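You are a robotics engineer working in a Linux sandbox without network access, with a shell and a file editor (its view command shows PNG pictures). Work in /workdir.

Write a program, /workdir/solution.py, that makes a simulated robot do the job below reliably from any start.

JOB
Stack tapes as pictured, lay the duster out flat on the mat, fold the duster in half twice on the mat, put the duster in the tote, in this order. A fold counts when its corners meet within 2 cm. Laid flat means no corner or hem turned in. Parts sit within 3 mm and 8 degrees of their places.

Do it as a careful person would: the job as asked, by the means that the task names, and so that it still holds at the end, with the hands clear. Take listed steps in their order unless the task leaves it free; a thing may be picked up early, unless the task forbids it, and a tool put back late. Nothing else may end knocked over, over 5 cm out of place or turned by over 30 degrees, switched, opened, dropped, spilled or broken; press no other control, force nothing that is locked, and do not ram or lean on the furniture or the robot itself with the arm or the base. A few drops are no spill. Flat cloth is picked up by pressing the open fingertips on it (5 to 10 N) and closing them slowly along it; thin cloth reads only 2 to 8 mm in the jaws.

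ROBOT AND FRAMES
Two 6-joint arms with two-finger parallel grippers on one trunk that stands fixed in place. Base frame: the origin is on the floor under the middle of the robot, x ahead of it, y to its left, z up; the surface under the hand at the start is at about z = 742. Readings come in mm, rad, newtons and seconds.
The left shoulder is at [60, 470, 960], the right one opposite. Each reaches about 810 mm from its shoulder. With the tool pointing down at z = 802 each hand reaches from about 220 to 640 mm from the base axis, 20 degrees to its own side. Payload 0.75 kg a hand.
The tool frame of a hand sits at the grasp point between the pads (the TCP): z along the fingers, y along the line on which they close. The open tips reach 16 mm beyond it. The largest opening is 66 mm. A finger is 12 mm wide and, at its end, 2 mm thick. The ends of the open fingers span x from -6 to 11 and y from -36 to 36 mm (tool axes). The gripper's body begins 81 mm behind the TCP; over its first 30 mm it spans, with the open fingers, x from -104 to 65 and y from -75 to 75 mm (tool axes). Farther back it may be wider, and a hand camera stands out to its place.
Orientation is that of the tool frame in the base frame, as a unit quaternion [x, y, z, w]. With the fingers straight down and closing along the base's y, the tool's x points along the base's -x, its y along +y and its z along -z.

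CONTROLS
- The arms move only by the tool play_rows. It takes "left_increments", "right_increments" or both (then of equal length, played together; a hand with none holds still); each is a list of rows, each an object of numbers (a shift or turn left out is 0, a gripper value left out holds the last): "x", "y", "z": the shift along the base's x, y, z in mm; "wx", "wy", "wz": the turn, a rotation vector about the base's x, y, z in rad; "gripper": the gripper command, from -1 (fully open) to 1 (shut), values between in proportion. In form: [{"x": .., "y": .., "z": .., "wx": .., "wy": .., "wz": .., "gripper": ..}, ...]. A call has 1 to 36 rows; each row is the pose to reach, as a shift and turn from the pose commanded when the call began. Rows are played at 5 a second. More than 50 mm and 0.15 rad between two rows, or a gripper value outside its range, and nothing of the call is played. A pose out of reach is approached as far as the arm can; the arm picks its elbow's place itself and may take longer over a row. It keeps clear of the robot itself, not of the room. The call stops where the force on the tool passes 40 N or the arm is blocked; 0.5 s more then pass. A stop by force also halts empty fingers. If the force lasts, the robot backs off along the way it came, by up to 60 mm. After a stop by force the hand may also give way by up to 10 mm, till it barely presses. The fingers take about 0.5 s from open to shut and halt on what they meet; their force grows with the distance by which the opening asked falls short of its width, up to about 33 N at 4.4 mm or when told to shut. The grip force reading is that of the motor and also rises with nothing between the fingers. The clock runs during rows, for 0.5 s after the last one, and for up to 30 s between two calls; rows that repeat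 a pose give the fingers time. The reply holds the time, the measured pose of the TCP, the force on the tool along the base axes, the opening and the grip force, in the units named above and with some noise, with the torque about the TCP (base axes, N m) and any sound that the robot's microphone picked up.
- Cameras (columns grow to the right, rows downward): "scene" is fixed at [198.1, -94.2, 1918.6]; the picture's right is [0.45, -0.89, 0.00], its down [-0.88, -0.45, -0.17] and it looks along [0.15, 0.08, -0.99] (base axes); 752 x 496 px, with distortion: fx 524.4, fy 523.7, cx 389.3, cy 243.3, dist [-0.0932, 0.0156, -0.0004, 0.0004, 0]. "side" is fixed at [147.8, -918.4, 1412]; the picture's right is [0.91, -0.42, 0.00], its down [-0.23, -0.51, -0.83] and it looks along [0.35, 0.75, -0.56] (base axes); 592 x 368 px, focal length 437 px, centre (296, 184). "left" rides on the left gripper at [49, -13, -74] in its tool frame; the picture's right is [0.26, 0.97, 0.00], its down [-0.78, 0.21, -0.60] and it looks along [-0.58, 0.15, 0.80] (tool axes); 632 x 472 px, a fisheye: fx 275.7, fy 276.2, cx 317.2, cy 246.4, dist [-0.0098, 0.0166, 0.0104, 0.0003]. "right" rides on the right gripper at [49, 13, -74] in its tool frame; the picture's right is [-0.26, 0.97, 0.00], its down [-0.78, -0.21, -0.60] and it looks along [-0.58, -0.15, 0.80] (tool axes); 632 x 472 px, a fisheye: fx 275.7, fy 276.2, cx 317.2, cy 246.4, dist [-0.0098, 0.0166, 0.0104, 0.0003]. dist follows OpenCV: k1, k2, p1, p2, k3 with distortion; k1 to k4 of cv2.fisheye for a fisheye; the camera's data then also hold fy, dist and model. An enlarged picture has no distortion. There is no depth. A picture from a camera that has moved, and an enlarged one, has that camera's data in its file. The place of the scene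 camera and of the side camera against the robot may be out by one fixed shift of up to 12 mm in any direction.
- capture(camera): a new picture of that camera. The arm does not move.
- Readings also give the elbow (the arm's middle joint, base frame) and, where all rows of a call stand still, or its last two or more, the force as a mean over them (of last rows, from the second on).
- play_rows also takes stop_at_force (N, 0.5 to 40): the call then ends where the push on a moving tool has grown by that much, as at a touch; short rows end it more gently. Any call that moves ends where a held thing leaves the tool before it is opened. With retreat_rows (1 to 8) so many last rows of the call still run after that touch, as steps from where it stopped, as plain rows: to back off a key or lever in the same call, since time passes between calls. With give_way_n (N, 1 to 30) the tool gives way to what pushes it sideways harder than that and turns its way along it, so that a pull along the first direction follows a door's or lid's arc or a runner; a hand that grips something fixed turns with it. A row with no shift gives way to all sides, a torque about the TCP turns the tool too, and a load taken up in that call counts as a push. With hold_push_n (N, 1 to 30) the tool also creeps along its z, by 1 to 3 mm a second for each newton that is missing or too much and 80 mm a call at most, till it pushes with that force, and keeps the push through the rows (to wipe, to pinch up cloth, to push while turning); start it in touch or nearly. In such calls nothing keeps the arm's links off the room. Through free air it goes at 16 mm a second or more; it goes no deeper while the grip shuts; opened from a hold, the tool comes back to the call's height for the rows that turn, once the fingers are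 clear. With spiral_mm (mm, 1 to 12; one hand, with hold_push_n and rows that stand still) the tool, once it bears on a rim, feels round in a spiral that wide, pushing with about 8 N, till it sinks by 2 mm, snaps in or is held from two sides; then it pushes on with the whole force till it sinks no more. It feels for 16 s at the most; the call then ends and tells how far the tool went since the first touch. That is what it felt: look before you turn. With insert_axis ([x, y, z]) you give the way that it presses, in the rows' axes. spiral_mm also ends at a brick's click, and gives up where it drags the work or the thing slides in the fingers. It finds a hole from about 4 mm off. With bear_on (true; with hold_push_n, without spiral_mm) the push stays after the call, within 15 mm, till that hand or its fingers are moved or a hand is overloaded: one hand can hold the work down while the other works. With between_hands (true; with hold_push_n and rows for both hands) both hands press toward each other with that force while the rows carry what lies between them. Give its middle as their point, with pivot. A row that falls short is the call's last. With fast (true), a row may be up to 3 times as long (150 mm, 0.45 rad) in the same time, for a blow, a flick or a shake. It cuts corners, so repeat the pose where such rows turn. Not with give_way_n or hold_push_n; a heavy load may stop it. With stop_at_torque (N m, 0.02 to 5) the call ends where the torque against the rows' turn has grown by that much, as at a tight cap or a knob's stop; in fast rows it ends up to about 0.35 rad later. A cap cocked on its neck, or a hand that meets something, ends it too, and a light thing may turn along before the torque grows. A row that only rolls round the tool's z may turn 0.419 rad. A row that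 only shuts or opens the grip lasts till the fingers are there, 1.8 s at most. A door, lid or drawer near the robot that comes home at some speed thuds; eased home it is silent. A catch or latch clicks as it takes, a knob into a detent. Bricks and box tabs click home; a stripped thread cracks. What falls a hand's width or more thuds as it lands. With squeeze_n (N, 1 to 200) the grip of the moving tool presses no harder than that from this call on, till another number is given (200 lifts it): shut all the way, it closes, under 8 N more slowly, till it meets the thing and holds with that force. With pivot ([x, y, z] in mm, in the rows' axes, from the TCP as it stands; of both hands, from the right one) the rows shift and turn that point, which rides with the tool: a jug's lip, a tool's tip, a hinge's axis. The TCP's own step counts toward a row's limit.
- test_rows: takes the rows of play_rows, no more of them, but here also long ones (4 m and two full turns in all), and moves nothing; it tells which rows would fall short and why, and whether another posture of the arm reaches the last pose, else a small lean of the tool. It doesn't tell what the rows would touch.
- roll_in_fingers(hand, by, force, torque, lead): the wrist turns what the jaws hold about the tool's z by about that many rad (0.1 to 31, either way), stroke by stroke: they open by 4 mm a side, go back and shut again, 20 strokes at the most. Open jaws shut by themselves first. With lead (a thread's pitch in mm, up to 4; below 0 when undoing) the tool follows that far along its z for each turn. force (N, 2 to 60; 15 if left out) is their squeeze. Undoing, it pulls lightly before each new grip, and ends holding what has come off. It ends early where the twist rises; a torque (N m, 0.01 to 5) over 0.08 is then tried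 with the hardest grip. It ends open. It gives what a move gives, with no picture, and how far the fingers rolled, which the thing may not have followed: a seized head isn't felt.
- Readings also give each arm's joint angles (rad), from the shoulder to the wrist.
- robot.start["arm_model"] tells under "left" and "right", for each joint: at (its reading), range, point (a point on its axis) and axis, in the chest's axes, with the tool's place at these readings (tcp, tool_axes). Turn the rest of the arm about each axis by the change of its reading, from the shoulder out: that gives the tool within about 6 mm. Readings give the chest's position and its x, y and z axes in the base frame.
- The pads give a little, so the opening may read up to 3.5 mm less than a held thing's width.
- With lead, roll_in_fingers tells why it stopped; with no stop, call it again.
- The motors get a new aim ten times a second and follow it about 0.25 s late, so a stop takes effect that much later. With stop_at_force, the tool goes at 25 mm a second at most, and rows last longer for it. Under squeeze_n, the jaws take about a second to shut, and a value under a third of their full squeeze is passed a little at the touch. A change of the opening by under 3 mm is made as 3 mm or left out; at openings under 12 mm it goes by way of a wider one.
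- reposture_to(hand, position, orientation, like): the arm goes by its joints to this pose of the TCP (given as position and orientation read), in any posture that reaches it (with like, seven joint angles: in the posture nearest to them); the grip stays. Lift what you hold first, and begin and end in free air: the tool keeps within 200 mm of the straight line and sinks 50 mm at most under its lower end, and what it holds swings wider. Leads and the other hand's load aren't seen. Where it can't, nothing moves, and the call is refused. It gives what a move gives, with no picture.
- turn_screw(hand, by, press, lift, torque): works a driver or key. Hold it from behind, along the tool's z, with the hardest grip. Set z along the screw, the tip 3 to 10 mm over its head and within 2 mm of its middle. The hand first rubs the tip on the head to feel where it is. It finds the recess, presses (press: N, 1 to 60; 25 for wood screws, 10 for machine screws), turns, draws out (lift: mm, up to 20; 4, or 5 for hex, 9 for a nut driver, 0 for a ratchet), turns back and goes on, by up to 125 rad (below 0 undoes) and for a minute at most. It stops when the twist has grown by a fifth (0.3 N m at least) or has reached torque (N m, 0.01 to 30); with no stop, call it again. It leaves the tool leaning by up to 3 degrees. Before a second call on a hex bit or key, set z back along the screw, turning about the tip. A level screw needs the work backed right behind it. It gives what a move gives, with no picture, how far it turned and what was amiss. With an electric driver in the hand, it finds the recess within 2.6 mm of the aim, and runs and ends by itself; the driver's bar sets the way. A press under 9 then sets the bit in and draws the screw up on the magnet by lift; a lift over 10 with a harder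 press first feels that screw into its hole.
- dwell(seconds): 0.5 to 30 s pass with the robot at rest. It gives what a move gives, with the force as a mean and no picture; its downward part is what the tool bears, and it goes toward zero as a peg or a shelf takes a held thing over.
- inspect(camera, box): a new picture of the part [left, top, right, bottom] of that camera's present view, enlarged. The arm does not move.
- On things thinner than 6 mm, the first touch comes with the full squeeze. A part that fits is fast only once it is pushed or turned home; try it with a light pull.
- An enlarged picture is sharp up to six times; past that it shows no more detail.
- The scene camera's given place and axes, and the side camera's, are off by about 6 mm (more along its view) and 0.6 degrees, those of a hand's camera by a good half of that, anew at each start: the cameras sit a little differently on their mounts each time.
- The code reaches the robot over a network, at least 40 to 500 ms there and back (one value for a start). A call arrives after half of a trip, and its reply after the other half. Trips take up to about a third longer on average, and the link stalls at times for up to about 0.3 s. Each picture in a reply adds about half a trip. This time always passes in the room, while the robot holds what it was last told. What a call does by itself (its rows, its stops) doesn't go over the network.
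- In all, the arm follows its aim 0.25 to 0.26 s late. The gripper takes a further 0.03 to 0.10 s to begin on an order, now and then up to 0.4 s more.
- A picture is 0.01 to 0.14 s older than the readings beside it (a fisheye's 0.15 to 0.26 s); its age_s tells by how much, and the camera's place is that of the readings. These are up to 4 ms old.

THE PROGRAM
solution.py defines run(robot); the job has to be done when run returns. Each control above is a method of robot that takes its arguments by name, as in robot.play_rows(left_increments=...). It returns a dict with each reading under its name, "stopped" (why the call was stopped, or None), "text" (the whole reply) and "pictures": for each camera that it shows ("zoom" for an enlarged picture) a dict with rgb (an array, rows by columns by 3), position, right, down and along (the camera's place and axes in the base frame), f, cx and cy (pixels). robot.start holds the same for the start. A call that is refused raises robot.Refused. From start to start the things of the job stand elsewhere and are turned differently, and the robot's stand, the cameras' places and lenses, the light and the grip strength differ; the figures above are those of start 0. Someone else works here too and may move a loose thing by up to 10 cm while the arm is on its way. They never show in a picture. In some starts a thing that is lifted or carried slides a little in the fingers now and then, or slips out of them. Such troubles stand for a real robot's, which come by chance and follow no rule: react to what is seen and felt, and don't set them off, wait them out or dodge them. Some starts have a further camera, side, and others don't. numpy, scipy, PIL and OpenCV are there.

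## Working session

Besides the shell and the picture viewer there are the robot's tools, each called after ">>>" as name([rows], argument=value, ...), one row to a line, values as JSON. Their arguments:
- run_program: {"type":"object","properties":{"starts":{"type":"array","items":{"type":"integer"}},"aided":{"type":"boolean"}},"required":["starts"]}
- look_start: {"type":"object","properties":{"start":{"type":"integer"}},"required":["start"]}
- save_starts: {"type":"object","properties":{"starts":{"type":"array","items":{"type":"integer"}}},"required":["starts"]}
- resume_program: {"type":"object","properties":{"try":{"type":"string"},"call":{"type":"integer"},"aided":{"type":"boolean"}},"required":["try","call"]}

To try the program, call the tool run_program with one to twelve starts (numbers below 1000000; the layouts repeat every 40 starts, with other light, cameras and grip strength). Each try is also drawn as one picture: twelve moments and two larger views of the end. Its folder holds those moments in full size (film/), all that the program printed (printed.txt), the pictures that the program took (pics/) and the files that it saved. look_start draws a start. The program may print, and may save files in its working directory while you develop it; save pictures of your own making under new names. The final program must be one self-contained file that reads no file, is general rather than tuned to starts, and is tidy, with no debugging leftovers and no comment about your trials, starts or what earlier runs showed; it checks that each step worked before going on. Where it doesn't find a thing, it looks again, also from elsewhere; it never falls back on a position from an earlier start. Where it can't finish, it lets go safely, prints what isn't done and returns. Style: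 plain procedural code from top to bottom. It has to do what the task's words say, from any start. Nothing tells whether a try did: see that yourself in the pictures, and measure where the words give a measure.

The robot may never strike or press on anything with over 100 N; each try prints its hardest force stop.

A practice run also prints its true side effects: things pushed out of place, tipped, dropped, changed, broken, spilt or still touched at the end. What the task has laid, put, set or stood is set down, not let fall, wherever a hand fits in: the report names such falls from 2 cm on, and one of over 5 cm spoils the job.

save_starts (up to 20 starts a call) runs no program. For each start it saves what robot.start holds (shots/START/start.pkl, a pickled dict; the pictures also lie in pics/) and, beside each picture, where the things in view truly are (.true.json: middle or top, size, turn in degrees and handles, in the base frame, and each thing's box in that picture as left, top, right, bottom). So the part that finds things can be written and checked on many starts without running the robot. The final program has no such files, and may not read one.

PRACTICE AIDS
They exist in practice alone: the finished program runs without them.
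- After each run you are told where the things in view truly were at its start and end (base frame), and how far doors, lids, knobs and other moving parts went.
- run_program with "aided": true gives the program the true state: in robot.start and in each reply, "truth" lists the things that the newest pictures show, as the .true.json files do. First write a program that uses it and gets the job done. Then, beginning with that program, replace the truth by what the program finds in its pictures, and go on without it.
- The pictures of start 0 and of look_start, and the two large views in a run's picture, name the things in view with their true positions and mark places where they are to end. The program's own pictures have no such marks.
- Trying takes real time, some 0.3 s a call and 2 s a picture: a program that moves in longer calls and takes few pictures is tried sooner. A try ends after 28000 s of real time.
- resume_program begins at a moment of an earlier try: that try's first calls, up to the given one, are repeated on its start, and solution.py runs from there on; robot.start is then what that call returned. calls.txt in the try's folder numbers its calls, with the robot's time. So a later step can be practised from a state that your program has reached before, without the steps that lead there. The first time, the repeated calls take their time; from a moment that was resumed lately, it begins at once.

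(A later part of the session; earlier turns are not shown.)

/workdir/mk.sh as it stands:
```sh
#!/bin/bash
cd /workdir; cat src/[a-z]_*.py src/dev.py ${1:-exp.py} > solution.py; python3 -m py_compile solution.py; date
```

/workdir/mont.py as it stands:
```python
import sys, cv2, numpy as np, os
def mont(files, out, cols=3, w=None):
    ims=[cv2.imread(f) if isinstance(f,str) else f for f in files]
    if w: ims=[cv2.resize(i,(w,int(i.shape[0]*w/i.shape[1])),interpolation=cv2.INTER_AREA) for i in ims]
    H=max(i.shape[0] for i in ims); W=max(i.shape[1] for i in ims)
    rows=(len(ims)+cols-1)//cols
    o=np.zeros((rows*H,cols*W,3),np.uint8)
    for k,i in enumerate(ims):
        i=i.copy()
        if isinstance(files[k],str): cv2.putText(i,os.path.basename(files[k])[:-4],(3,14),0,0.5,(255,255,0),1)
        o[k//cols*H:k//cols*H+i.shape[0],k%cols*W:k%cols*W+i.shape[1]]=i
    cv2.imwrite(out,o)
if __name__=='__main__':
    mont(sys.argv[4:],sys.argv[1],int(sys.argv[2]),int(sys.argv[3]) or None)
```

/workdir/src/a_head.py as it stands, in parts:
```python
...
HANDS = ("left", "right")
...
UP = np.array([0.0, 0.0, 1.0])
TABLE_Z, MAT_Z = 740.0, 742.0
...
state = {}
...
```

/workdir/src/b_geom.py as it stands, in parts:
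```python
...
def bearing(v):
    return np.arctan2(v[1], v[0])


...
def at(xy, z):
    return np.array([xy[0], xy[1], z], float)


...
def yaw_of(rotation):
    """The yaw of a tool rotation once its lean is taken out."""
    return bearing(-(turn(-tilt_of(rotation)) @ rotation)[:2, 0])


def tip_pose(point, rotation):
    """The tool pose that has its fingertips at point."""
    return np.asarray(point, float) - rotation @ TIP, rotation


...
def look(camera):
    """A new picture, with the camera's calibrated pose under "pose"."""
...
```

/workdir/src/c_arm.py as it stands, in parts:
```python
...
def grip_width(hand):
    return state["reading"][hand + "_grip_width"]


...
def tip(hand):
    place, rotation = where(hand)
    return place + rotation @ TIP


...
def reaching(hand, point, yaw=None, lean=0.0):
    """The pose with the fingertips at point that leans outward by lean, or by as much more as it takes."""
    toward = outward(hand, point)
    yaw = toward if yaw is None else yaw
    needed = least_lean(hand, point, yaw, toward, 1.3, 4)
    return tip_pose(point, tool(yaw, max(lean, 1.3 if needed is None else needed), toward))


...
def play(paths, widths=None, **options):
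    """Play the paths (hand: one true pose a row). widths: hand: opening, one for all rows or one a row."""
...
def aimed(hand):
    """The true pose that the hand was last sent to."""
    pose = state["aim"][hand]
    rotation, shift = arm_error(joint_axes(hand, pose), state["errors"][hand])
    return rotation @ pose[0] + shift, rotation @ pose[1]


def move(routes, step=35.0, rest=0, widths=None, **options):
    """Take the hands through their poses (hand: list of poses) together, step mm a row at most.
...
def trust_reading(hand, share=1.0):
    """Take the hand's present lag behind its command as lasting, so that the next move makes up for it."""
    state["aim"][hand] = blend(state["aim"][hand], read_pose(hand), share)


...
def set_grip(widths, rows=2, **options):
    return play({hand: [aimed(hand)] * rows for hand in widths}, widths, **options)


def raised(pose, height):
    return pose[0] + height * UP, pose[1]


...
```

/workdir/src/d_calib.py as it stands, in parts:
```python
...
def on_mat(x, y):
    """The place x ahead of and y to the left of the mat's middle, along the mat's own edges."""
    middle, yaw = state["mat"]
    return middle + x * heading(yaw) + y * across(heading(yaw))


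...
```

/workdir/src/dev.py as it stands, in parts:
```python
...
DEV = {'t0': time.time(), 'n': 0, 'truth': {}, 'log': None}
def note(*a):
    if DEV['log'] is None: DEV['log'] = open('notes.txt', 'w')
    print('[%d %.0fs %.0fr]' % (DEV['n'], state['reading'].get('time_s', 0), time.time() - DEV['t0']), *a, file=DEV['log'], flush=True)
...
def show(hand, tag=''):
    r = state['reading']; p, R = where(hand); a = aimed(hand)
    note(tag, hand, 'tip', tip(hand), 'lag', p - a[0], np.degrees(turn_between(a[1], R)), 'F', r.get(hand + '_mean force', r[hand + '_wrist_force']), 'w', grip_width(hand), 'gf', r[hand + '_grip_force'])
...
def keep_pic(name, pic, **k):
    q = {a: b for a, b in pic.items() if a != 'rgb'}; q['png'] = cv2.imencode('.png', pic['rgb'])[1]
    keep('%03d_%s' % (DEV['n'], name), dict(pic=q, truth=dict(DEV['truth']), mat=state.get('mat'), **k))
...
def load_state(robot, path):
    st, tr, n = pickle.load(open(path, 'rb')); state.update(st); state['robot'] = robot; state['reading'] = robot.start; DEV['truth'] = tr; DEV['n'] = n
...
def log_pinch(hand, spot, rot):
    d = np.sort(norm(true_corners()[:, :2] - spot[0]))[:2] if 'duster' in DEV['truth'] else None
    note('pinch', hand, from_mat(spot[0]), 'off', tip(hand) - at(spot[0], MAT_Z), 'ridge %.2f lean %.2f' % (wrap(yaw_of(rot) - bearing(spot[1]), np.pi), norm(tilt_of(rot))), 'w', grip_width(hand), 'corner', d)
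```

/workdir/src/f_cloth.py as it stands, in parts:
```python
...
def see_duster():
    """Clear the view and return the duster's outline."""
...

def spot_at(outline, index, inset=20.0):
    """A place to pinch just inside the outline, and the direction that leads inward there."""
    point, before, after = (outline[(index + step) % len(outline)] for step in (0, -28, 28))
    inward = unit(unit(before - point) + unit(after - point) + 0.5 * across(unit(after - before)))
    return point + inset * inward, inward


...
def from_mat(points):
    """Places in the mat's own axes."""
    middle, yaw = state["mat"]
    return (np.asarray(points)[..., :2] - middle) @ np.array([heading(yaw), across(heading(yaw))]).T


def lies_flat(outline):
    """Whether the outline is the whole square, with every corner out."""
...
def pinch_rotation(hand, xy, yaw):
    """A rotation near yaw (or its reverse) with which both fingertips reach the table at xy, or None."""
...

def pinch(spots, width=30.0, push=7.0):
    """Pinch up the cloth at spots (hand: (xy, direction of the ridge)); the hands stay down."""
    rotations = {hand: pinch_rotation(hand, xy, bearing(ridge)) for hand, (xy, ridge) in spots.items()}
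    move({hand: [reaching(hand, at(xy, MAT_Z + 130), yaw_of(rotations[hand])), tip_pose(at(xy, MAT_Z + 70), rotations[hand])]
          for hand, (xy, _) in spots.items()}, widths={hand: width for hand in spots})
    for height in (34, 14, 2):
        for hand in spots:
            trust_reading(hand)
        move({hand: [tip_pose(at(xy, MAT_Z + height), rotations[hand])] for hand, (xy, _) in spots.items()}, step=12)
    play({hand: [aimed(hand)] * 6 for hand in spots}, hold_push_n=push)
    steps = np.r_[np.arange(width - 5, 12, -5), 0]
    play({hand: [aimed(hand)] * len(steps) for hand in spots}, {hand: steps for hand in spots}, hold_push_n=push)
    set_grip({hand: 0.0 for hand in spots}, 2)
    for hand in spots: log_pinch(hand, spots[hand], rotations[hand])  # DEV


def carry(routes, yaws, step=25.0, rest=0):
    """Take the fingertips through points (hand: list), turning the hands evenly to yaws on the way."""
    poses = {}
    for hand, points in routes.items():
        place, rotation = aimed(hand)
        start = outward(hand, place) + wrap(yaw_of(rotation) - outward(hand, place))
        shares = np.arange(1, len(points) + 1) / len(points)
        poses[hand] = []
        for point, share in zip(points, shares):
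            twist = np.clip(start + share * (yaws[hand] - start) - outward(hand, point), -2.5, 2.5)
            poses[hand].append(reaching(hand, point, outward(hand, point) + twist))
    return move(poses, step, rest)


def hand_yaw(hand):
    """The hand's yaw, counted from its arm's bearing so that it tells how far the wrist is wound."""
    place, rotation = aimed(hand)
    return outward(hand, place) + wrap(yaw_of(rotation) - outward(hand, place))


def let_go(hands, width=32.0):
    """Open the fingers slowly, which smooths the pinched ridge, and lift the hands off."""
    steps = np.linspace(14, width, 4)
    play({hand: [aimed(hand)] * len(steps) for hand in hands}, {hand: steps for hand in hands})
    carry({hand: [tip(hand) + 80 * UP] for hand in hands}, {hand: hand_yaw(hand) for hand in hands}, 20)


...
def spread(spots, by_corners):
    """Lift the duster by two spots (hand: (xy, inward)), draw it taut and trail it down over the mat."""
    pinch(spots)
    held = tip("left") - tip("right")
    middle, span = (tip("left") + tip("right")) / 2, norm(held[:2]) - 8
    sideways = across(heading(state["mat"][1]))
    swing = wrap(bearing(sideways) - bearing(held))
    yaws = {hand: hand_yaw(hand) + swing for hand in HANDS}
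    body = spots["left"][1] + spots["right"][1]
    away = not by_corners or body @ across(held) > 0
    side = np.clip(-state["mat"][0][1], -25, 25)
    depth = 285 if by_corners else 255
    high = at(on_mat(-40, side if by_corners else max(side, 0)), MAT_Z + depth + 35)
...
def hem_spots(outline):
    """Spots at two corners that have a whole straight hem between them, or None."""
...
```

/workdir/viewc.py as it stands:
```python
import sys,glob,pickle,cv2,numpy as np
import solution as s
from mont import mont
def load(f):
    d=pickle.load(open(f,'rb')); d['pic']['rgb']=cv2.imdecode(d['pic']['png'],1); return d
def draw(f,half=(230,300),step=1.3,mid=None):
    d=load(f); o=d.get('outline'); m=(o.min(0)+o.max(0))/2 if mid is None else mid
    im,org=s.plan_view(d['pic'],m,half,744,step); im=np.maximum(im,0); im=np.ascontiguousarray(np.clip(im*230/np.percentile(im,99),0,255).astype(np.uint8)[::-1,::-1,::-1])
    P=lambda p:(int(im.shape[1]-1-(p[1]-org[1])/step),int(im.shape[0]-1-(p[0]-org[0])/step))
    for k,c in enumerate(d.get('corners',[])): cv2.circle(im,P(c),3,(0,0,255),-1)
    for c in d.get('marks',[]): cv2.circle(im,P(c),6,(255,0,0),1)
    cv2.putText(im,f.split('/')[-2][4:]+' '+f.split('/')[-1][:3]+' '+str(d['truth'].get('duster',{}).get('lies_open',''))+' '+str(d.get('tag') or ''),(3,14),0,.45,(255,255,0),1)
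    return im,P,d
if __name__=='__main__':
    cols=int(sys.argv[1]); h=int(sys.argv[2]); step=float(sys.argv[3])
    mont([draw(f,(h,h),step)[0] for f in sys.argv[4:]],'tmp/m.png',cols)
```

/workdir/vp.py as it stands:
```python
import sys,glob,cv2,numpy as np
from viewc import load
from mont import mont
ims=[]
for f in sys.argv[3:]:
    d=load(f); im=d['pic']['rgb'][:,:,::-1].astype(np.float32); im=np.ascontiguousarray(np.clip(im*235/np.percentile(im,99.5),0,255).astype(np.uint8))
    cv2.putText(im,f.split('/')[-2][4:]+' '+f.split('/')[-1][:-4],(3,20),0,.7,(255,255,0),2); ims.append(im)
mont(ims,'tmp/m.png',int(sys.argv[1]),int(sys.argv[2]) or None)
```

View /workdir/tmp/m.png

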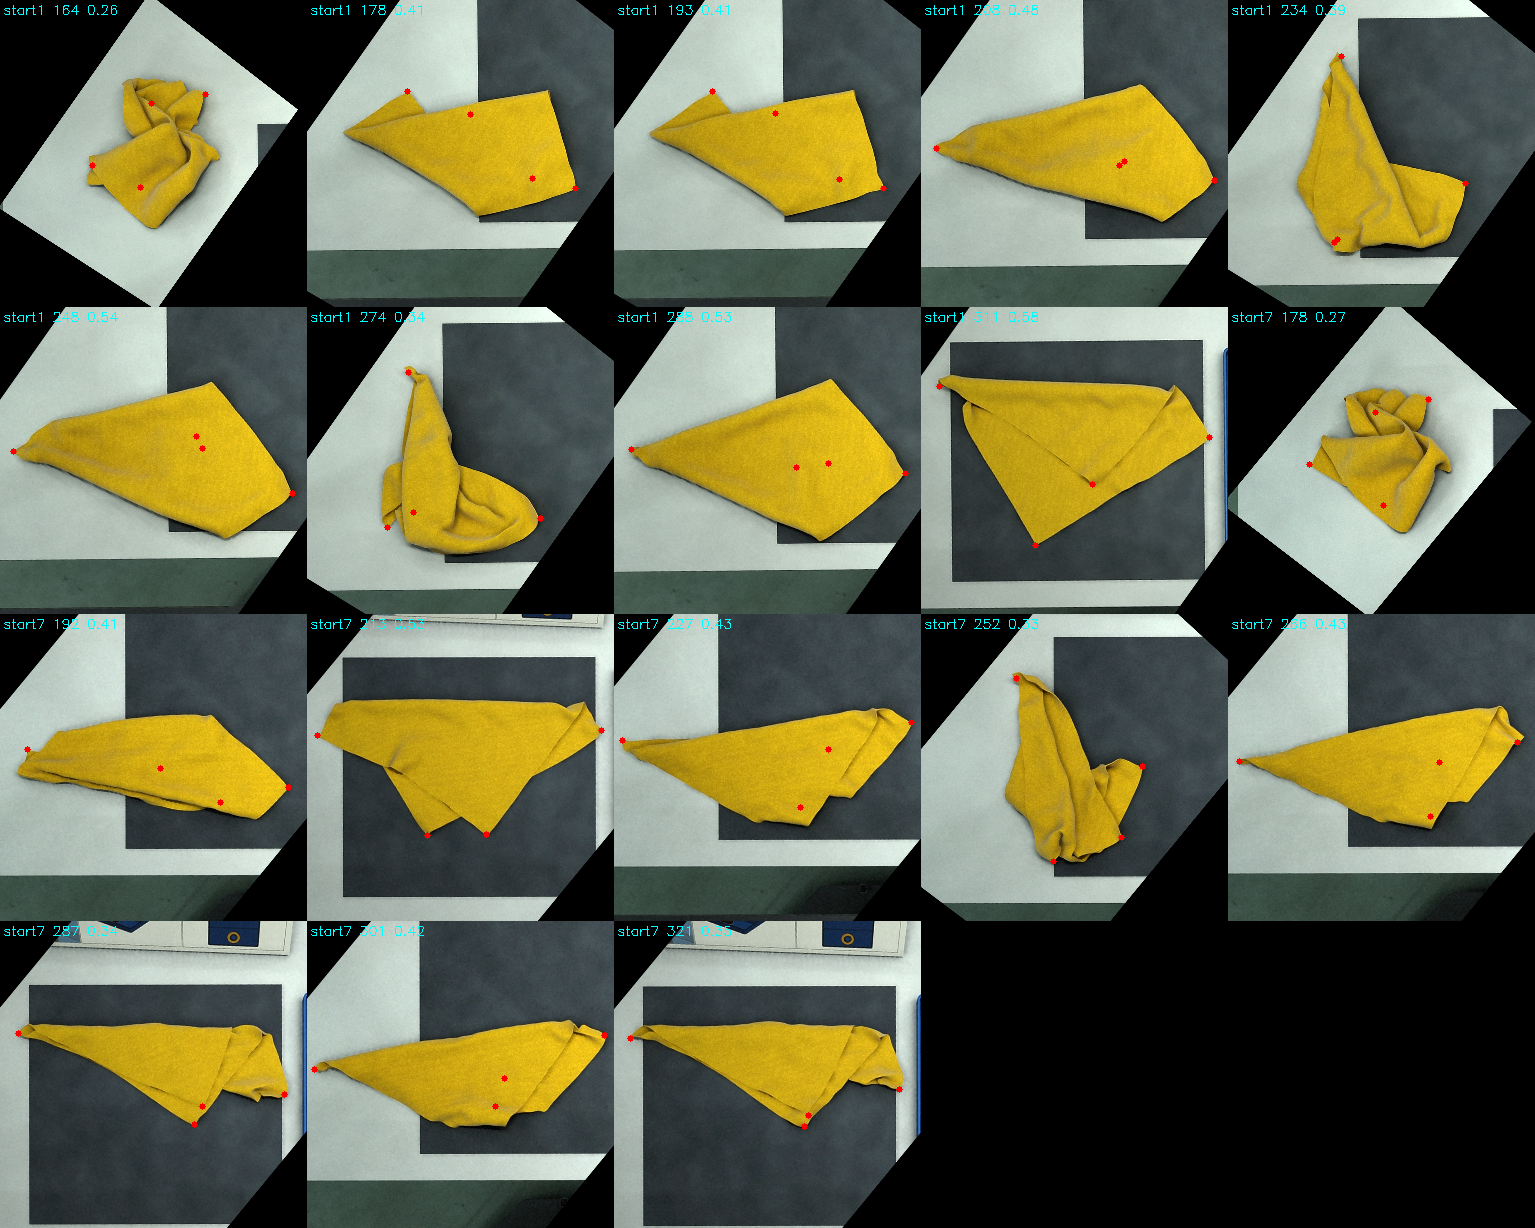

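```bash
cd /workdir && sed -n 208,222p runs/010_start0/calls.txt | cut -c1-400; python3 - <<'E'
import pickle
st,tr,n=pickle.load(open('runs/010_start0/210_state.pkl','rb'))
print(tr['duster']); print(tr.keys())
E
grep -h -B1 -A3 "hold_push" runs/005_start0/solution.py | head -60
```

```text
208 332.9 s play_rows
209 333.0 s capture
210 333.2 s inspect
211 337.5 s play_rows
212 338.9 s play_rows
213 339.9 s play_rows
214 340.9 s play_rows
215 342.6 s play_rows
216 350.0 s play_rows
217 351.0 s play_rows
218 352.8 s play_rows
219 355.8 s play_rows
220 357.0 s play_rows
221 358.2 s play_rows
222 359.4 s play_rows
{'name': 'duster', 'centre': [459.0, -96.0, 746.0], 'corners': [[319.0, -12.0, 743.0], [437.0, -307.0, 743.0], [519.0, -266.0, 746.0], [530.0, 77.0, 748.0]], 'top_z': 766.0, 'own_corners': [[437.0, -307.0, 743.0], [359.0, -155.0, 743.0], [470.0, 102.0, 741.0], [319.0, -12.0, 743.0]], 'lies_open': 0.56}
dict_keys(['black tape roll', 'red tape roll', 'green tape roll', 'yellow tape roll', 'duster', 'mat', 'tote', 'tote_box', 'wire hank', 'tote leaflet'])
        for hand, path in paths.items():
            state["aim"][hand] = read_pose(hand) if stopped or "hold_push_n" in options else path[first:first + 36][-1]
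        if stopped:
            return False
    return True
--
    for hand in spots: show(hand, 'near %s' % spots[hand][0])  # DEV
    play({hand: [aimed(hand)] * 6 for hand in spots}, hold_push_n=push)
    for hand in spots: show(hand, 'pressed')  # DEV
    steps = np.r_[np.arange(width - 5, 12, -5), 0]
    play({hand: [aimed(hand)] * len(steps) for hand in spots}, {hand: steps for hand in spots}, hold_push_n=push)
    for hand in spots: show(hand, 'shut')  # DEV
    return {hand: tip(hand)[:2] for hand in spots}
```

```bash
cd /workdir && cat > exp.py <<'E'
def trial(hand, uv, ridge, width=30., push=7., mode='two', pics=False):
    xy = on_mat(*uv); rot = pinch_rotation(hand, xy, ridge)
    note('TRIAL', hand, uv, width, push, mode)
    move({hand: [reaching(hand, at(xy, MAT_Z + 110), yaw_of(rot)), tip_pose(at(xy, MAT_Z + 70), rot)]}, widths={hand: width})
    for height in (34, 14, 2):
        trust_reading(hand)
        move({hand: [tip_pose(at(xy, MAT_Z + height), rot)]}, step=12)
    show(hand, 'near')
    if pics: keep_pic('p', look(hand))
    steps = np.r_[np.arange(width - 5, 12, -5), 0]
    if mode == 'two':
        play({hand: [aimed(hand)] * 6}, hold_push_n=push); show(hand, 'pressed')
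        if pics: note(state['reading']['text']); keep_pic('p', look(hand))
        play({hand: [aimed(hand)] * len(steps)}, {hand: steps}, hold_push_n=push)
    else:
        steps = np.r_[[width] * 8, steps]
        play({hand: [aimed(hand)] * len(steps)}, {hand: steps}, hold_push_n=push)
    show(hand, 'shut')
    if pics: note(state['reading']['text']); keep_pic('p', look(hand))
    set_grip({hand: 0.0}, 2); show(hand, 'shut2')
    carry({hand: [tip(hand) + 35 * UP]}, {hand: hand_yaw(hand)}, 12, 1); show(hand, 'lifted')
    keep_pic('p', look(hand))
    carry({hand: [at(xy, MAT_Z + 5)]}, {hand: hand_yaw(hand)}, 12, 1)
    let_go([hand])

@guarded
def run(robot):
    load_state(robot, '/workdir/runs/010_start0/210_state.pkl')
    o = see_duster(); sp = hem_spots(o)
    trial('left', from_mat(sp['left'][0]), bearing(sp['left'][1]), pics=True)
    trial('left', (-50, 90), 0.0, mode='one', pics=True)
    trial('left', (-40, 60), 0.0, mode='two')
    trial('left', (60, 60), 0.0, mode='one')
    trial('left', (60, 0), 0.0, mode='two')
    see_duster()
E
./mk.sh
```

```text
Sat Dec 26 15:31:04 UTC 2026
```

>>> resume_program(try="010_start0", call=210, aided=true)

```text
start 0: the program ran to its end; ended at 441 s after 68 calls; force stops 0; side effects: none; picture: runs/011_start0/film.png
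truly, at the start (base frame, mm): black tape roll middle [372.0, 129.0, 749.0], turned 34.0 degrees; red tape roll middle [277.0, 145.0, 749.0], turned 92.0 degrees; green tape roll middle [330.0, 399.0, 749.0], turned 91.0 degrees; yellow tape roll middle [356.0, 279.0, 749.0], turned -162.0 degrees; duster middle [538.0, 201.0, 758.0], its own corners [[592.0, 240.0, 741.0], [631.0, 174.0, 754.0], [463.0, 193.0, 741.0], [465.0, 296.0, 741.0]], 26% lying open; mat top [418.0, -118.0, 742.0], turned -90.0 degrees; tote top [463.0, -453.0, 744.0], turned -90.0 degrees
truly, at the end (base frame, mm): black tape roll middle [303.0, -454.0, 753.0], turned -43.0 degrees; red tape roll middle [302.0, -454.0, 772.0], turned 24.0 degrees; green tape roll middle [303.0, -453.0, 791.0], turned -19.0 degrees; yellow tape roll middle [303.0, -452.0, 810.0], turned 106.0 degrees; duster middle [445.0, -83.0, 747.0], its own corners [[397.0, -276.0, 743.0], [367.0, -152.0, 745.0], [467.0, 108.0, 741.0], [309.0, -18.0, 743.0]], 51% lying open; mat top [418.0, -118.0, 742.0], turned -90.0 degrees; tote top [463.0, -453.0, 744.0], turned -90.0 degrees; tote middle [418.0, -453.0, 782.0], turned -90.0 degrees; wire hank middle [295.0, -931.0, 753.0], turned 90.0 degrees
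```

```bash
cd /workdir && cut -c1-200 runs/011_start0/notes.txt | grep -v "^right_\|^chest\|^left_joint\|^left_elbow\|^left_ori" ; python3 vp.py 4 470 runs/011_start0/*_p.pkl
```

```text
[212 333s 391r] cloth open 0.61 0.56 [[19, -189, 743], [-59, -37, 743], [52, 220, 741], [-99, 106, 743]]
[212 333s 391r] hems [5.2]
[212 333s 391r] TRIAL left [-80.3  97.4] 30.0 7.0 two
[216 341s 397r] near left tip [339.9 -24.4 745.5] lag [ 0.5 -0.1  1.5] [-0.1  0.2  0. ] F [-2.0, 1.9, 3.0] w 29.5 gf 0.0
[218 343s 402r] pressed left tip [340.2 -24.6 744.9] lag [0. 0. 0.] [0. 0. 0.] F [-5.38, 9.46, 9.88] w 29.5 gf 0.2
[218 343s 402r] time_s: 343.0
left_position: [339.7, -28.4, 756.8]
left_wrist_force: [-6.4, 11.7, 10.7]
left_mean force: [-5.38, 9.46, 9.88]
left_wrist_torque: [0.01, -0.04, 0.04]
left_grip_width: 29.5
left_grip_force: 0.2
left joints allow a turn about the tool's z of: [3.491, -2.443]
[220 350s 420r] shut left tip [342.4 -26.7 744.8] lag [0. 0. 0.] [0. 0. 0.] F [1.22, -2.62, 10.23] w 6.8 gf 4.3
[220 350s 420r] time_s: 350.2
left_position: [341.9, -30.4, 756.8]
left_wrist_force: [2.3, -4.1, 11.8]
left_mean force: [1.22, -2.62, 10.23]
left_wrist_torque: [0.25, 0.17, 0.0]
left_grip_width: 6.8
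left_grip_force: 4.3
left joints allow a turn about the tool's z of: [3.491, -2.443]
[222 351s 424r] shut2 left tip [342.4 -26.7 744.8] lag [ 0. -0.  0.] [-0.  0.  0.] F [2.21, -3.56, 10.32] w 6.8 gf 4.8
[223 353s 428r] lifted left tip [336.9 -17.  754.3] lag [ -5.1   9.1 -25.8] [ 2.2  1.4 -0.1] F [0.2, -0.3, -4.6] w 1.4 gf 27.9
[227 357s 438r] TRIAL left (-50, 90) 30.0 7.0 one
[231 363s 443r] near left tip [369.3 -31.5 745. ] lag [-0.4  0.5  1. ] [-0.2 -0.1 -0.1] F [-2.4, 4.0, 4.2] w 29.2 gf 0.0
[233 371s 468r] shut left tip [371.5 -34.1 744.8] lag [0. 0. 0.] [0. 0. 0.] F [-5.09, 9.5, 9.38] w 2.2 gf 9.2
[233 371s 468r] time_s: 371.3
left_position: [370.9, -35.6, 757.3]
left_wrist_force: [-5.4, 9.8, 9.0]
left_mean force: [-5.09, 9.5, 9.38]
left_wrist_torque: [-0.08, 0.01, -0.02]
left_grip_width: 2.2
left_grip_force: 9.2
left joints allow a turn about the tool's z of: [4.014, -1.92]
[235 372s 474r] shut2 left tip [371.5 -34.1 744.8] lag [ 0. -0.  0.] [-0.  0.  0.] F [-4.93, 9.46, 9.9] w 2.2 gf 9.6
[236 374s 478r] lifted left tip [366.1 -28.7 752.7] lag [ -5.2   4.9 -27.2] [ 1.7  0.8 -0.1] F [7.8, -13.5, -5.7] w 2.2 gf 8.9
[240 378s 490r] TRIAL left (-40, 60) 30.0 7.0 two
[244 383s 495r] near left tip [381.3 -61.4 745.7] lag [1.7 0.6 1.7] [-0.1 -0.3 -0.4] F [2.7, -5.9, 11.2] w 29.5 gf 3.1
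[245 385s 499r] pressed left tip [381.3 -61.5 745.7] lag [0. 0. 0.] [0. 0. 0.] F [1.82, -5.1, 11.14] w 29.5 gf 3.5
[246 385s 501r] stopped: stopped in row 1 (left hand): the held thing left the tool; the commanded pose is now the measured one
[246 386s 501r] shut left tip [381.6 -62.2 745.9] lag [0. 0. 0.] [0. 0. 0.] F [-1.0, -0.5, 3.0] w 25.2 gf 1.2
[247 392s 513r] shut2 left tip [382.4 -61.4 746.2] lag [0.8 0.8 0.3] [-0.  -0.1  0.1] F [5.7, -9.6, 0.2] w 2.2 gf 8.2
[248 393s 517r] lifted left tip [379.6 -55.6 765.1] lag [ -2.6   5.3 -16.1] [1.6 0.7 0.4] F [0.9, -0.3, -5.3] w 2.2 gf 7.9
[252 398s 527r] TRIAL left (60, 60) 30.0 7.0 one
[256 404s 533r] near left tip [479.9 -62.2 747.4] lag [0.5 0.4 3.5] [0.1 0.  0.3] F [-6.9, 11.6, 5.7] w 29.2 gf 0.0
[257 408s 544r] shut left tip [486.1 -70.2 747.3] lag [0. 0. 0.] [0. 0. 0.] F [-6.51, 10.25, 9.3] w 1.8 gf 32.8
[258 409s 546r] shut2 left tip [486.1 -70.3 747.4] lag [ 0.1 -0.1  0. ] [ 0.1 -0.   0.1] F [0.7, -0.6, 8.3] w 1.8 gf 32.4
[259 410s 550r] lifted left tip [478.6 -64.  748.8] lag [ -7.    5.7 -33.4] [2.1 1.5 0.3] F [5.4, -8.0, -4.8] w 1.8 gf 32.8
[263 415s 565r] TRIAL left (60, 0) 30.0 7.0 two
[267 420s 571r] near left tip [ 481.6 -123.6  749. ] lag [ 2.4 -0.9  5. ] [-0.5 -0.6 -0. ] F [-1.1, 0.6, 3.0] w 28.8 gf 0.1
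[268 422s 575r] pressed left tip [ 486.3 -131.3  748.3] lag [0. 0. 0.] [0. 0. 0.] F [-6.93, 11.73, 7.65] w 28.8 gf 0.1
[269 422s 578r] said: left hand out of reach, approached as far as the arm can: row 2 (row 2: joint 2 at its end (1 is at the shoulder); short by 0.0 mm and 0.0 rad)
[269 424s 578r] shut left tip [ 486.5 -132.6  748.4] lag [0. 0. 0.] [0. 0. 0.] F [-6.7, 9.4, 8.1] w 20.2 gf 0.1
[270 430s 590r] shut2 left tip [ 486.5 -133.3  748.2] lag [ 0.2 -0.7 -0.1] [-0.4 -0.1  0.3] F [-1.6, 2.4, 6.4] w 2.2 gf 5.0
[271 431s 594r] lifted left tip [ 481.7 -125.9  749.7] lag [ -4.3   6.8 -33.2] [2.2 1.7 0.3] F [8.5, -12.3, -5.5] w 2.2 gf 5.1
[278 441s 614r] cloth open 0.56 0.51 [[-21, -158, 743], [-51, -34, 745], [49, 226, 741], [-109, 100, 743]]
```

View /workdir/tmp/m.png

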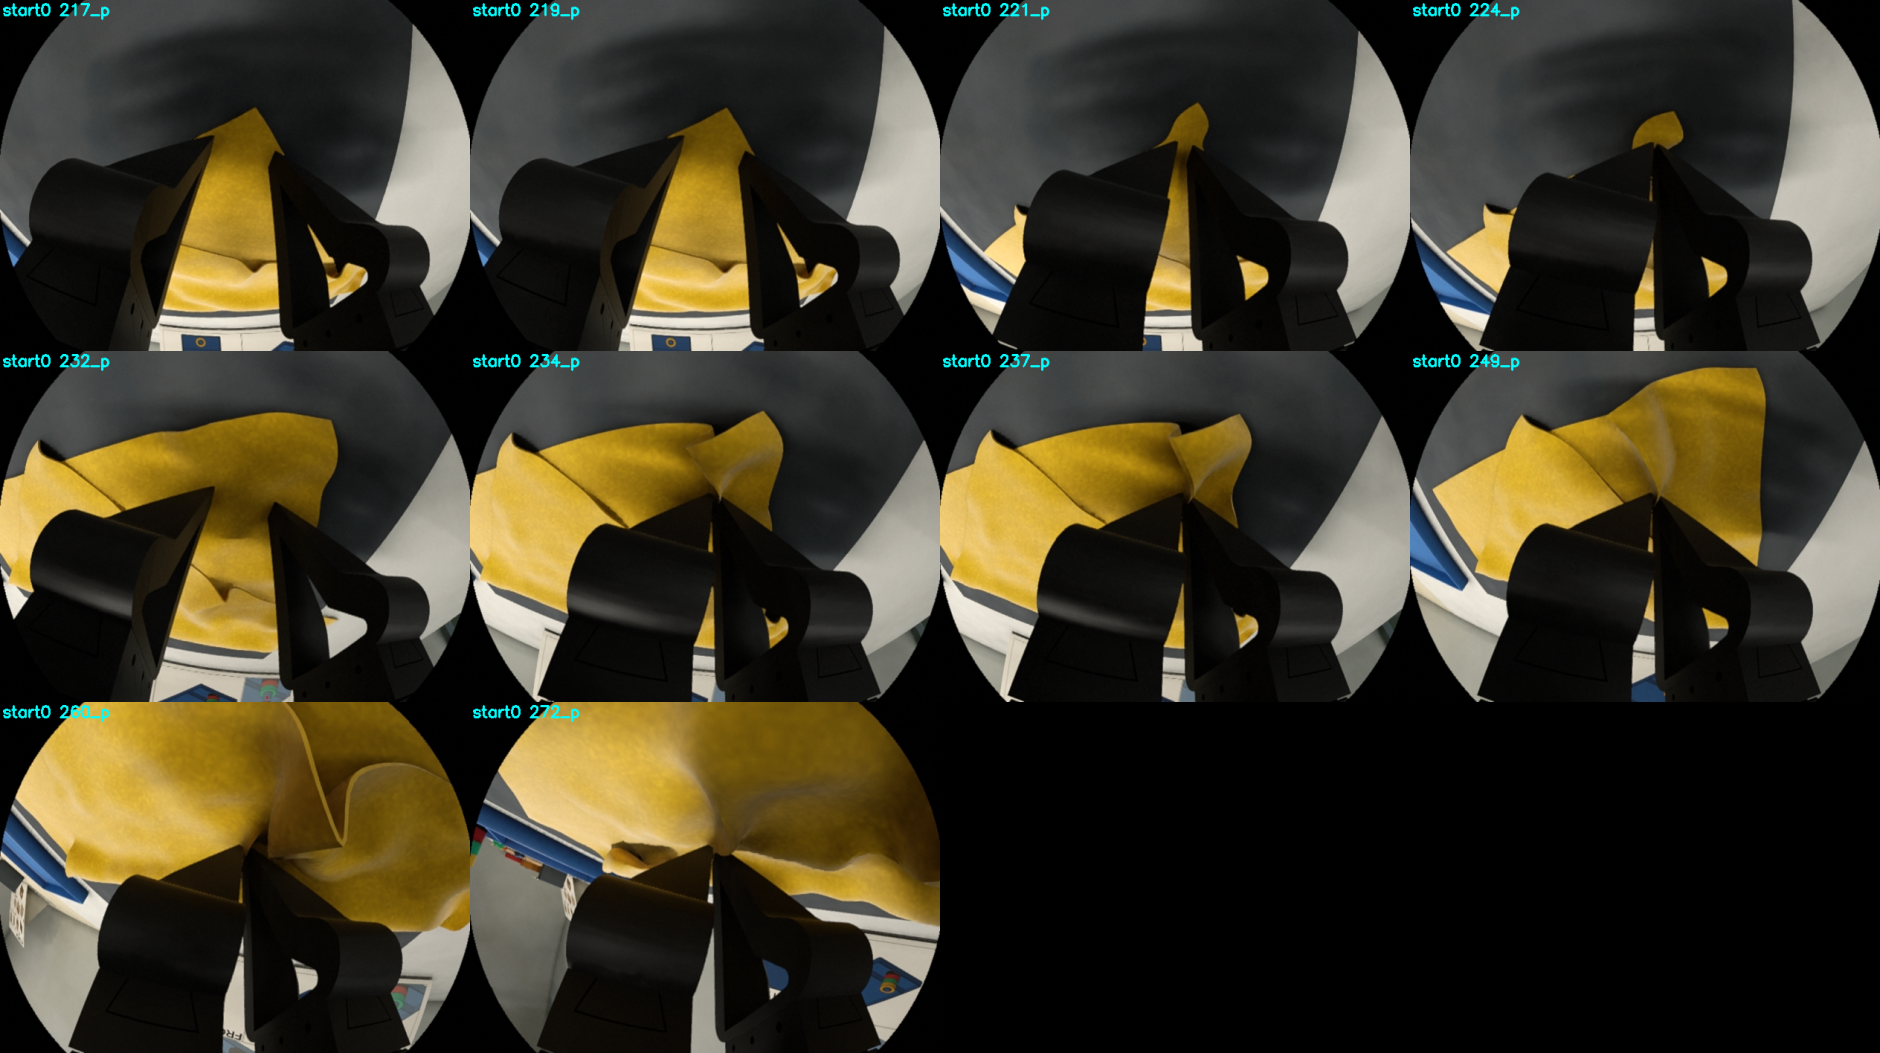

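```bash
cd /workdir && grep -hE "pressed|shut|near" runs/005_start{0,1,3}/notes.txt runs/006_start10/notes.txt | grep -B2 -A2 right | cut -c1-190 | head -50; grep -h "down" runs/010_start0/notes.txt | cut -c1-190
```

```text
[51 95s 158r] shut left tip [373.6 -83.6 746.4] lag [0. 0. 0.] [0. 0. 0.] F [1.28, -1.36, 9.36] w 2.2 gf 32.9
[64 125s 241r] near [386.2 256.6] left tip [382.9 258.6 744.1] lag [-1.5  0.8 -1. ] [ 0.4  0.1 -0.1] F [-0.8, 0.1, 3.1] w 29.9 gf 0.1
[64 125s 241r] near [332.5  -3.2] right tip [330.6  -5.8 747.7] lag [-0.8 -0.9  2.7] [-0.1  0.4  0.1] F [-6.5, -10.1, 10.0] w 30.2 gf 1.2
[65 127s 248r] pressed left tip [384.2 257.9 742.7] lag [0. 0. 0.] [0. 0. 0.] F [-3.25, 2.41, 10.58] w 29.5 gf 0.0
[65 127s 248r] pressed right tip [330.8  -5.6 747.7] lag [0. 0. 0.] [0. 0. 0.] F [-4.95, -7.89, 8.38] w 30.2 gf 0.6
[66 129s 259r] shut left tip [385.4 256.5 742.7] lag [0. 0. 0.] [0. 0. 0.] F [-0.4, 0.87, 9.15] w 2.5 gf 32.9
[66 129s 259r] shut right tip [332.5  -4.2 747.1] lag [0. 0. 0.] [0. 0. 0.] F [-2.69, -4.16, 8.7] w 0.0 gf 25.9
[35 56s 62r] near [496.4 285.8] left tip [495.3 286.5 745.9] lag [ 0.6 -0.   0.9] [-0.4 -0.4  0. ] F [1.1, -0.2, 2.5] w 30.0 gf 0.0
[36 58s 65r] pressed left tip [496.9 285.6 743.8] lag [0. 0. 0.] [0. 0. 0.] F [-2.69, 0.99, 9.18] w 30.0 gf 0.0
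--
[51 97s 146r] shut left tip [400.9 -52.8 747.1] lag [0. 0. 0.] [0. 0. 0.] F [-3.58, 5.58, 8.13] w 2.3 gf 28.1
[64 130s 205r] near [424.4 295.7] left tip [422.3 297.1 745. ] lag [-0.4  0.5 -0. ] [0.1 0.  0. ] F [-0.3, -1.4, 2.6] w 30.0 gf 0.0
[64 130s 205r] near [455.9  33.7] right tip [454.6  32.  749.4] lag [-0.1 -0.   4.4] [-0.2 -0.4  0.2] F [-9.0, -12.2, 9.8] w 29.6 gf 0.2
[65 132s 209r] pressed left tip [422.4 297.2 741.9] lag [0. 0. 0.] [0. 0. 0.] F [-1.99, 1.3, 10.14] w 30.4 gf 1.7
[65 132s 209r] pressed right tip [455.2  32.6 749.2] lag [0. 0. 0.] [0. 0. 0.] F [-8.67, -12.88, 8.64] w 29.6 gf 0.0
[66 134s 217r] shut left tip [421.7 296.9 741.8] lag [0. 0. 0.] [0. 0. 0.] F [-3.19, 1.48, 8.13] w 1.6 gf 28.3
[66 134s 217r] shut right tip [456.7  35.2 749.5] lag [0. 0. 0.] [0. 0. 0.] F [-5.31, -8.01, 8.68] w 2.3 gf 27.7
[35 57s 66r] near [495.5 322.7] left tip [491.2 321.8 744.9] lag [-2.3 -1.4 -0.2] [-0.5  0.3 -0.1] F [-3.6, 0.4, 4.5] w 30.0 gf 0.1
[36 59s 71r] pressed left tip [491.9 321.7 744.2] lag [0. 0. 0.] [0. 0. 0.] F [-5.52, 1.59, 9.04] w 29.8 gf 0.0
--
[51 98s 157r] shut left tip [408.7 -20.3 746.4] lag [0. 0. 0.] [0. 0. 0.] F [-2.89, 4.57, 8.35] w 2.1 gf 33.1
[64 132s 214r] near [448.4 322.2] left tip [446.4 322.5 744.4] lag [-0.1 -0.4 -0.5] [-0.1 -0.  -0.3] F [0.5, -0.2, 2.4] w 29.8 gf 0.1
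[64 132s 214r] near [358.2  93.3] right tip [356.6  92.4 747.4] lag [-0.7  0.8  2.4] [ 0.3 -0.2  0.1] F [-2.9, -5.5, 5.0] w 29.8 gf 0.1
[65 134s 220r] pressed left tip [446.2 322.4 742.2] lag [0. 0. 0.] [0. 0. 0.] F [-3.55, 1.49, 11.32] w 29.3 gf 0.0
[65 134s 220r] pressed right tip [357.5  93.4 747.1] lag [0. 0. 0.] [0. 0. 0.] F [-5.73, -11.24, 8.97] w 30.0 gf 0.0
[66 137s 232r] shut left tip [447.2 322.6 742.2] lag [0. 0. 0.] [0. 0. 0.] F [-0.57, 0.28, 10.26] w 0.8 gf 32.7
[66 137s 232r] shut right tip [360.6  94.3 747.2] lag [0. 0. 0.] [0. 0. 0.] F [-2.42, -5.01, 8.42] w 1.7 gf 28.3
[205 326s 397r] down -190 110 left tip [517.3  62.3 745. ] lag [-12.7  -4.1  -2. ] [ 0.5  1.4 -1. ] F [-13.0, 9.1, 13.0] w 2.5 gf 31.6
[205 326s 397r] down -190 110 right tip [ 522.6 -255.   746. ] lag [-5.5  7.2 -1.1] [-0.1  0.9  0.3] F [-15.3, -5.4, 12.3] w 1.8 gf 12.6
[235 382s 558r] down 180 -150 left tip [272.4 108.2 754.7] lag [ 1.9 -0.1  7.7] [-0.6  0.1 -0. ] F [1.5, -3.6, 2.1] w 0.0 gf 25.4
[235 382s 558r] down 180 -150 right tip [ 275.1 -298.3  755.6] lag [6.8 2.8 8.7] [ 0.  -1.   0.2] F [1.7, 0.6, 3.5] w 1.8 gf 32.9
[303 529s 850r] down -190 110 left tip [527.7 119.  741.4] lag [-2.8  2.7 -5.7] [ 0.6  0.6 -0.7] F [-11.5, 8.5, 5.0] w 1.8 gf 33.3
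[303 529s 850r] down -190 110 right tip [ 520.2 -302.7  744.2] lag [-7.3  0.4 -2.9] [-0.5  1.6 -0. ] F [-17.5, -5.7, 15.6] w 0.0 gf 24.5
[341 606s 1009r] down -190 110 left tip [528.1 114.  745. ] lag [-2.6 -0.2 -2.1] [ 0.2  0.  -0. ] F [-11.4, 9.0, 2.0] w 1.8 gf 33.2
[341 606s 1009r] down -190 110 right tip [ 525.1 -300.9  748.9] lag [-2.8  1.9  1.9] [0.6 0.5 0. ] F [-8.5, -3.6, 1.9] w 0.0 gf 19.8grep: runs/006_start10/notes.txt: No such file or directory
```

```bash
cd /workdir && python3 - <<'E'
import re
p='src/f_cloth.py'; s=open(p).read()
old=s[s.index('def pinch(spots'):s.index('def carry(routes')]
new='''def holds_cloth(hands):
    return all(0.6 < grip_width(hand) < 20 for hand in hands)


def pinch(spots, width=30.0, push=7.0):
    """Pinch up the cloth at spots (hand: (xy, direction of the ridge)); tells whether every hand has it."""
    rotations = {hand: pinch_rotation(hand, xy, bearing(ridge)) for hand, (xy, ridge) in spots.items()}
    move({hand: [reaching(hand, at(xy, MAT_Z + 130), yaw_of(rotations[hand])), tip_pose(at(xy, MAT_Z + 70), rotations[hand])]
          for hand, (xy, _) in spots.items()}, widths={hand: width for hand in spots})
    for height in (34, 16, 3):
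        for hand in spots:
            trust_reading(hand)
        move({hand: [tip_pose(at(xy, MAT_Z + height), rotations[hand])] for hand, (xy, _) in spots.items()}, step=12)
    for hand in spots: show(hand, 'near %s' % (tip(hand) - at(spots[hand][0], MAT_Z)))  # DEV
    for _ in range(3):
        steps = {hand: np.r_[[grip_width(hand)] * 6, np.minimum(np.arange(width - 5, 12, -5), grip_width(hand)), 0] for hand in spots}
        if play({hand: [aimed(hand)] * len(steps[hand]) for hand in spots}, steps, hold_push_n=push):
            break
    set_grip({hand: 0.0 for hand in spots}, 2)
    for hand in spots: log_pinch(hand, spots[hand], rotations[hand])  # DEV
    move({hand: [raised(aimed(hand), 45)] for hand in spots}, step=12, rest=1)
    for hand in spots: show(hand, 'lifted')  # DEV
    for hand in spots:
        trust_reading(hand)
    return holds_cloth(spots)


'''
s=s.replace(old,new).replace("def spot_at(outline, index, inset=20.0)","def spot_at(outline, index, inset=26.0)")
open(p,'w').write(s)
E
cat > exp.py <<'E'
@guarded
def run(robot):
    load_state(robot, '/workdir/runs/010_start0/210_state.pkl')
    o = see_duster(); sp = hem_spots(o)
    spread(sp, True)
    o = see_duster(); lies_flat(o)
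E
./mk.sh
```

```text
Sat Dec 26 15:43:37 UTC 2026
```

>>> resume_program(try="010_start0", call=210, aided=true)

```text
start 0: the program ran to its end; ended at 390 s after 32 calls; force stops 0; side effects: none; picture: runs/012_start0/film.png
truly, at the start (base frame, mm): black tape roll middle [372.0, 129.0, 749.0], turned 34.0 degrees; red tape roll middle [277.0, 145.0, 749.0], turned 92.0 degrees; green tape roll middle [330.0, 399.0, 749.0], turned 91.0 degrees; yellow tape roll middle [356.0, 279.0, 749.0], turned -162.0 degrees; duster middle [538.0, 201.0, 758.0], its own corners [[592.0, 240.0, 741.0], [631.0, 174.0, 754.0], [463.0, 193.0, 741.0], [465.0, 296.0, 741.0]], 26% lying open; mat top [418.0, -118.0, 742.0], turned -90.0 degrees; tote top [463.0, -453.0, 744.0], turned -90.0 degrees
truly, at the end (base frame, mm): black tape roll middle [303.0, -454.0, 753.0], turned -43.0 degrees; red tape roll middle [302.0, -454.0, 772.0], turned 24.0 degrees; green tape roll middle [303.0, -453.0, 791.0], turned -19.0 degrees; yellow tape roll middle [303.0, -452.0, 810.0], turned 106.0 degrees; duster middle [467.0, -279.0, 755.0], its own corners [[252.0, -286.0, 752.0], [502.0, -295.0, 743.0], [469.0, -190.0, 744.0], [539.0, -391.0, 750.0]], 38% lying open; mat top [418.0, -118.0, 742.0], turned -90.0 degrees; tote top [463.0, -453.0, 744.0], turned -90.0 degrees; tote middle [418.0, -453.0, 782.0], turned -90.0 degrees; wire hank middle [295.0, -931.0, 753.0], turned 90.0 degrees
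```

```bash
cd /workdir && cut -c1-200 runs/012_start0/notes.txt; ls runs/012_start0/film
```

```text
[212 333s 2r] cloth open 0.61 0.56 [[19, -189, 743], [-59, -37, 743], [52, 220, 741], [-99, 106, 743]]
[212 333s 2r] hems [5.1]
[216 341s 8r] near [-1.2 -1.3  5.4] left tip [343.5 -28.6 747.4] lag [-1.2 -1.2  2.4] [-0.4 -0.2 -0.3] F [0.7, -1.9, 2.1] w 29.5 gf 0.0
[216 341s 8r] near [-1.9 -0.4  3.8] right tip [ 444.  -286.7  745.8] lag [-1.8 -0.3  0.8] [-0.2  0.2  0. ] F [-0.5, 0.2, 5.4] w 29.9 gf 0.1
[218 351s 34r] pinch left [-75.1  94.4] off [ 2.5 -1.7  2.8] ridge 0.00 lean 0.00 w 0.0 corner [ 26.  135.6]
[218 351s 34r] pinch right [  27.8 -163.9] off [-1.3  0.8  3.6] ridge 0.00 lean 0.00 w 2.9 corner [ 25.  150.1]
[219 352s 38r] lifted left tip [342.5 -21.1 763.9] lag [ -4.4   7.3 -26.1] [ 2.1  1.3 -0.1] F [3.7, -6.6, -4.4] w 0.0 gf 0.1
[219 352s 38r] lifted right tip [ 436.5 -288.6  773.4] lag [ -7.6  -2.8 -17.3] [-0.9  1.9 -0. ] F [-0.7, -0.1, -5.1] w 2.5 gf 3.5
[235 374s 86r] taut 425 408.2 pull 0.6 0.1 0.0 2.5 away False swing -0.34
[237 383s 109r] down 180 -150 left tip [272.9 102.1 763.4] lag [ 2.4 -3.8 16.5] [-1.8  0.3 -0.3] F [2.3, -4.6, -0.4] w 0.0 gf 0.0
[237 383s 109r] down 180 -150 right tip [ 279.5 -294.9  761.5] lag [10.8  3.9 14.7] [ 0.4 -2.1 -0.1] F [2.0, 1.2, 4.0] w 2.5 gf 3.0
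[242 390s 119r] cloth open 0.41 0.38 [[-166, -168, 752], [84, -177, 743], [51, -72, 744], [121, -273, 750]]
[242 390s 119r] flat? open 0.410 sides [ 57.6 327.5 198.6 320.3] gaps [10.  16.9 39.2  3.7] stray 36.6 at [[-172.0, -176.0], [139.0, -278.0], [188.0, -86.0], [-128.0, -139.0]]
00_333s.png
01_333s.png
02_333s.png
03_333s.png
04_352s.png
05_352s.png
06_372s.png
07_372s.png
08_390s.png
09_390s.png
10_390s.png
11_390s.png
```

```bash
cd /workdir && python3 - <<'E'
p='src/f_cloth.py'; s=open(p).read()
s=s.replace('''    """Lift the duster by two spots (hand: (xy, inward)), draw it taut and trail it down over the mat."""
    pinch(spots)
''','''    """Lift the duster by two spots (hand: (xy, inward)), draw it taut and trail it down over the mat."""
    if not pinch(spots, **DEV.get('pinch', {})):
        return let_go(HANDS)
''')
s=s.replace("def spot_at(outline, index, inset=26.0)","def spot_at(outline, index, inset=None)").replace('''    point, before, after = (outline[(index + step)''','''    inset = inset or DEV.get('inset', 26)
    point, before, after = (outline[(index + step)''')
open(p,'w').write(s)
E
cat > exp.py <<'E'
@guarded
def run(robot):
    load_state(robot, '/workdir/runs/010_start0/210_state.pkl')
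    DEV['inset'] = 32; DEV['pinch'] = dict(width=48., push=5.)
    o = see_duster(); sp = hem_spots(o)
    spread(sp, True)
    o = see_duster(); lies_flat(o)
E
./mk.sh
```

```text
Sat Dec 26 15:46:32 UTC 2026
```

>>> resume_program(try="010_start0", call=210, aided=true)

```text
start 0: the program ran to its end; ended at 360 s after 14 calls; force stops 0; side effects: none; picture: runs/013_start0/film.png
truly, at the start (base frame, mm): black tape roll middle [372.0, 129.0, 749.0], turned 34.0 degrees; red tape roll middle [277.0, 145.0, 749.0], turned 92.0 degrees; green tape roll middle [330.0, 399.0, 749.0], turned 91.0 degrees; yellow tape roll middle [356.0, 279.0, 749.0], turned -162.0 degrees; duster middle [538.0, 201.0, 758.0], its own corners [[592.0, 240.0, 741.0], [631.0, 174.0, 754.0], [463.0, 193.0, 741.0], [465.0, 296.0, 741.0]], 26% lying open; mat top [418.0, -118.0, 742.0], turned -90.0 degrees; tote top [463.0, -453.0, 744.0], turned -90.0 degrees
truly, at the end (base frame, mm): black tape roll middle [303.0, -454.0, 753.0], turned -43.0 degrees; red tape roll middle [302.0, -454.0, 772.0], turned 24.0 degrees; green tape roll middle [303.0, -453.0, 791.0], turned -19.0 degrees; yellow tape roll middle [303.0, -452.0, 810.0], turned 106.0 degrees; duster middle [459.0, -99.0, 747.0], its own corners [[441.0, -311.0, 749.0], [365.0, -166.0, 743.0], [471.0, 104.0, 741.0], [317.0, -28.0, 743.0]], 53% lying open; mat top [418.0, -118.0, 742.0], turned -90.0 degrees; tote top [463.0, -453.0, 744.0], turned -90.0 degrees; tote middle [418.0, -453.0, 782.0], turned -90.0 degrees; wire hank middle [295.0, -931.0, 753.0], turned 90.0 degrees
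```

```bash
cd /workdir && cut -c1-200 runs/013_start0/notes.txt; python3 viewc.py 2 230 0.7 runs/013_start0/*_cloth.pkl
```

```text
[212 333s 2r] cloth open 0.61 0.56 [[19, -189, 743], [-59, -37, 743], [52, 220, 741], [-99, 106, 743]]
[212 333s 2r] hems [5.1]
[216 341s 9r] near [-1.   0.8  3.5] left tip [349.1 -29.2 745.5] lag [-1.   0.8  0.5] [-0.3 -0.2  0.1] F [0.7, -2.1, 2.6] w 47.5 gf 0.0
[216 341s 9r] near [1.8 1.3 6. ] right tip [ 449.6 -279.4  748. ] lag [1.6 1.3 3. ] [-0.  -0.4  0.1] F [-2.2, -0.5, 3.4] w 47.9 gf 0.1
[218 350s 32r] pinch left [-69.6  91.9] off [3.9 2.  2.8] ridge 0.00 lean 0.00 w 0.0 corner [ 30.5 136.7]
[218 350s 32r] pinch right [  29.7 -158.2] off [4.2 5.2 3.7] ridge 0.00 lean 0.00 w 2.2 corner [ 26.6 142.2]
[219 352s 36r] lifted left tip [347.2 -20.5 764.3] lag [ -6.3   6.8 -25.7] [ 2.   1.2 -0.1] F [2.6, -4.4, -4.6] w 0.0 gf 26.1
[219 352s 36r] lifted right tip [ 444.2 -279.5  773.4] lag [ -7.2  -3.7 -17.4] [-1.1  2.1 -0.2] F [-0.1, 0.4, -5.1] w 2.2 gf 33.1
[224 359s 45r] cloth open 0.58 0.53 [[23, -193, 749], [-53, -48, 743], [53, 222, 741], [-101, 90, 743]]
[224 359s 45r] flat? open 0.580 sides [235.  286.7 106.8 334.7] gaps [ 0.8  2.9 12.2  0.5] stray 43.9 at [[-100.0, 91.0], [16.0, -171.0], [116.0, -135.0], [108.0, 200.0]]
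```

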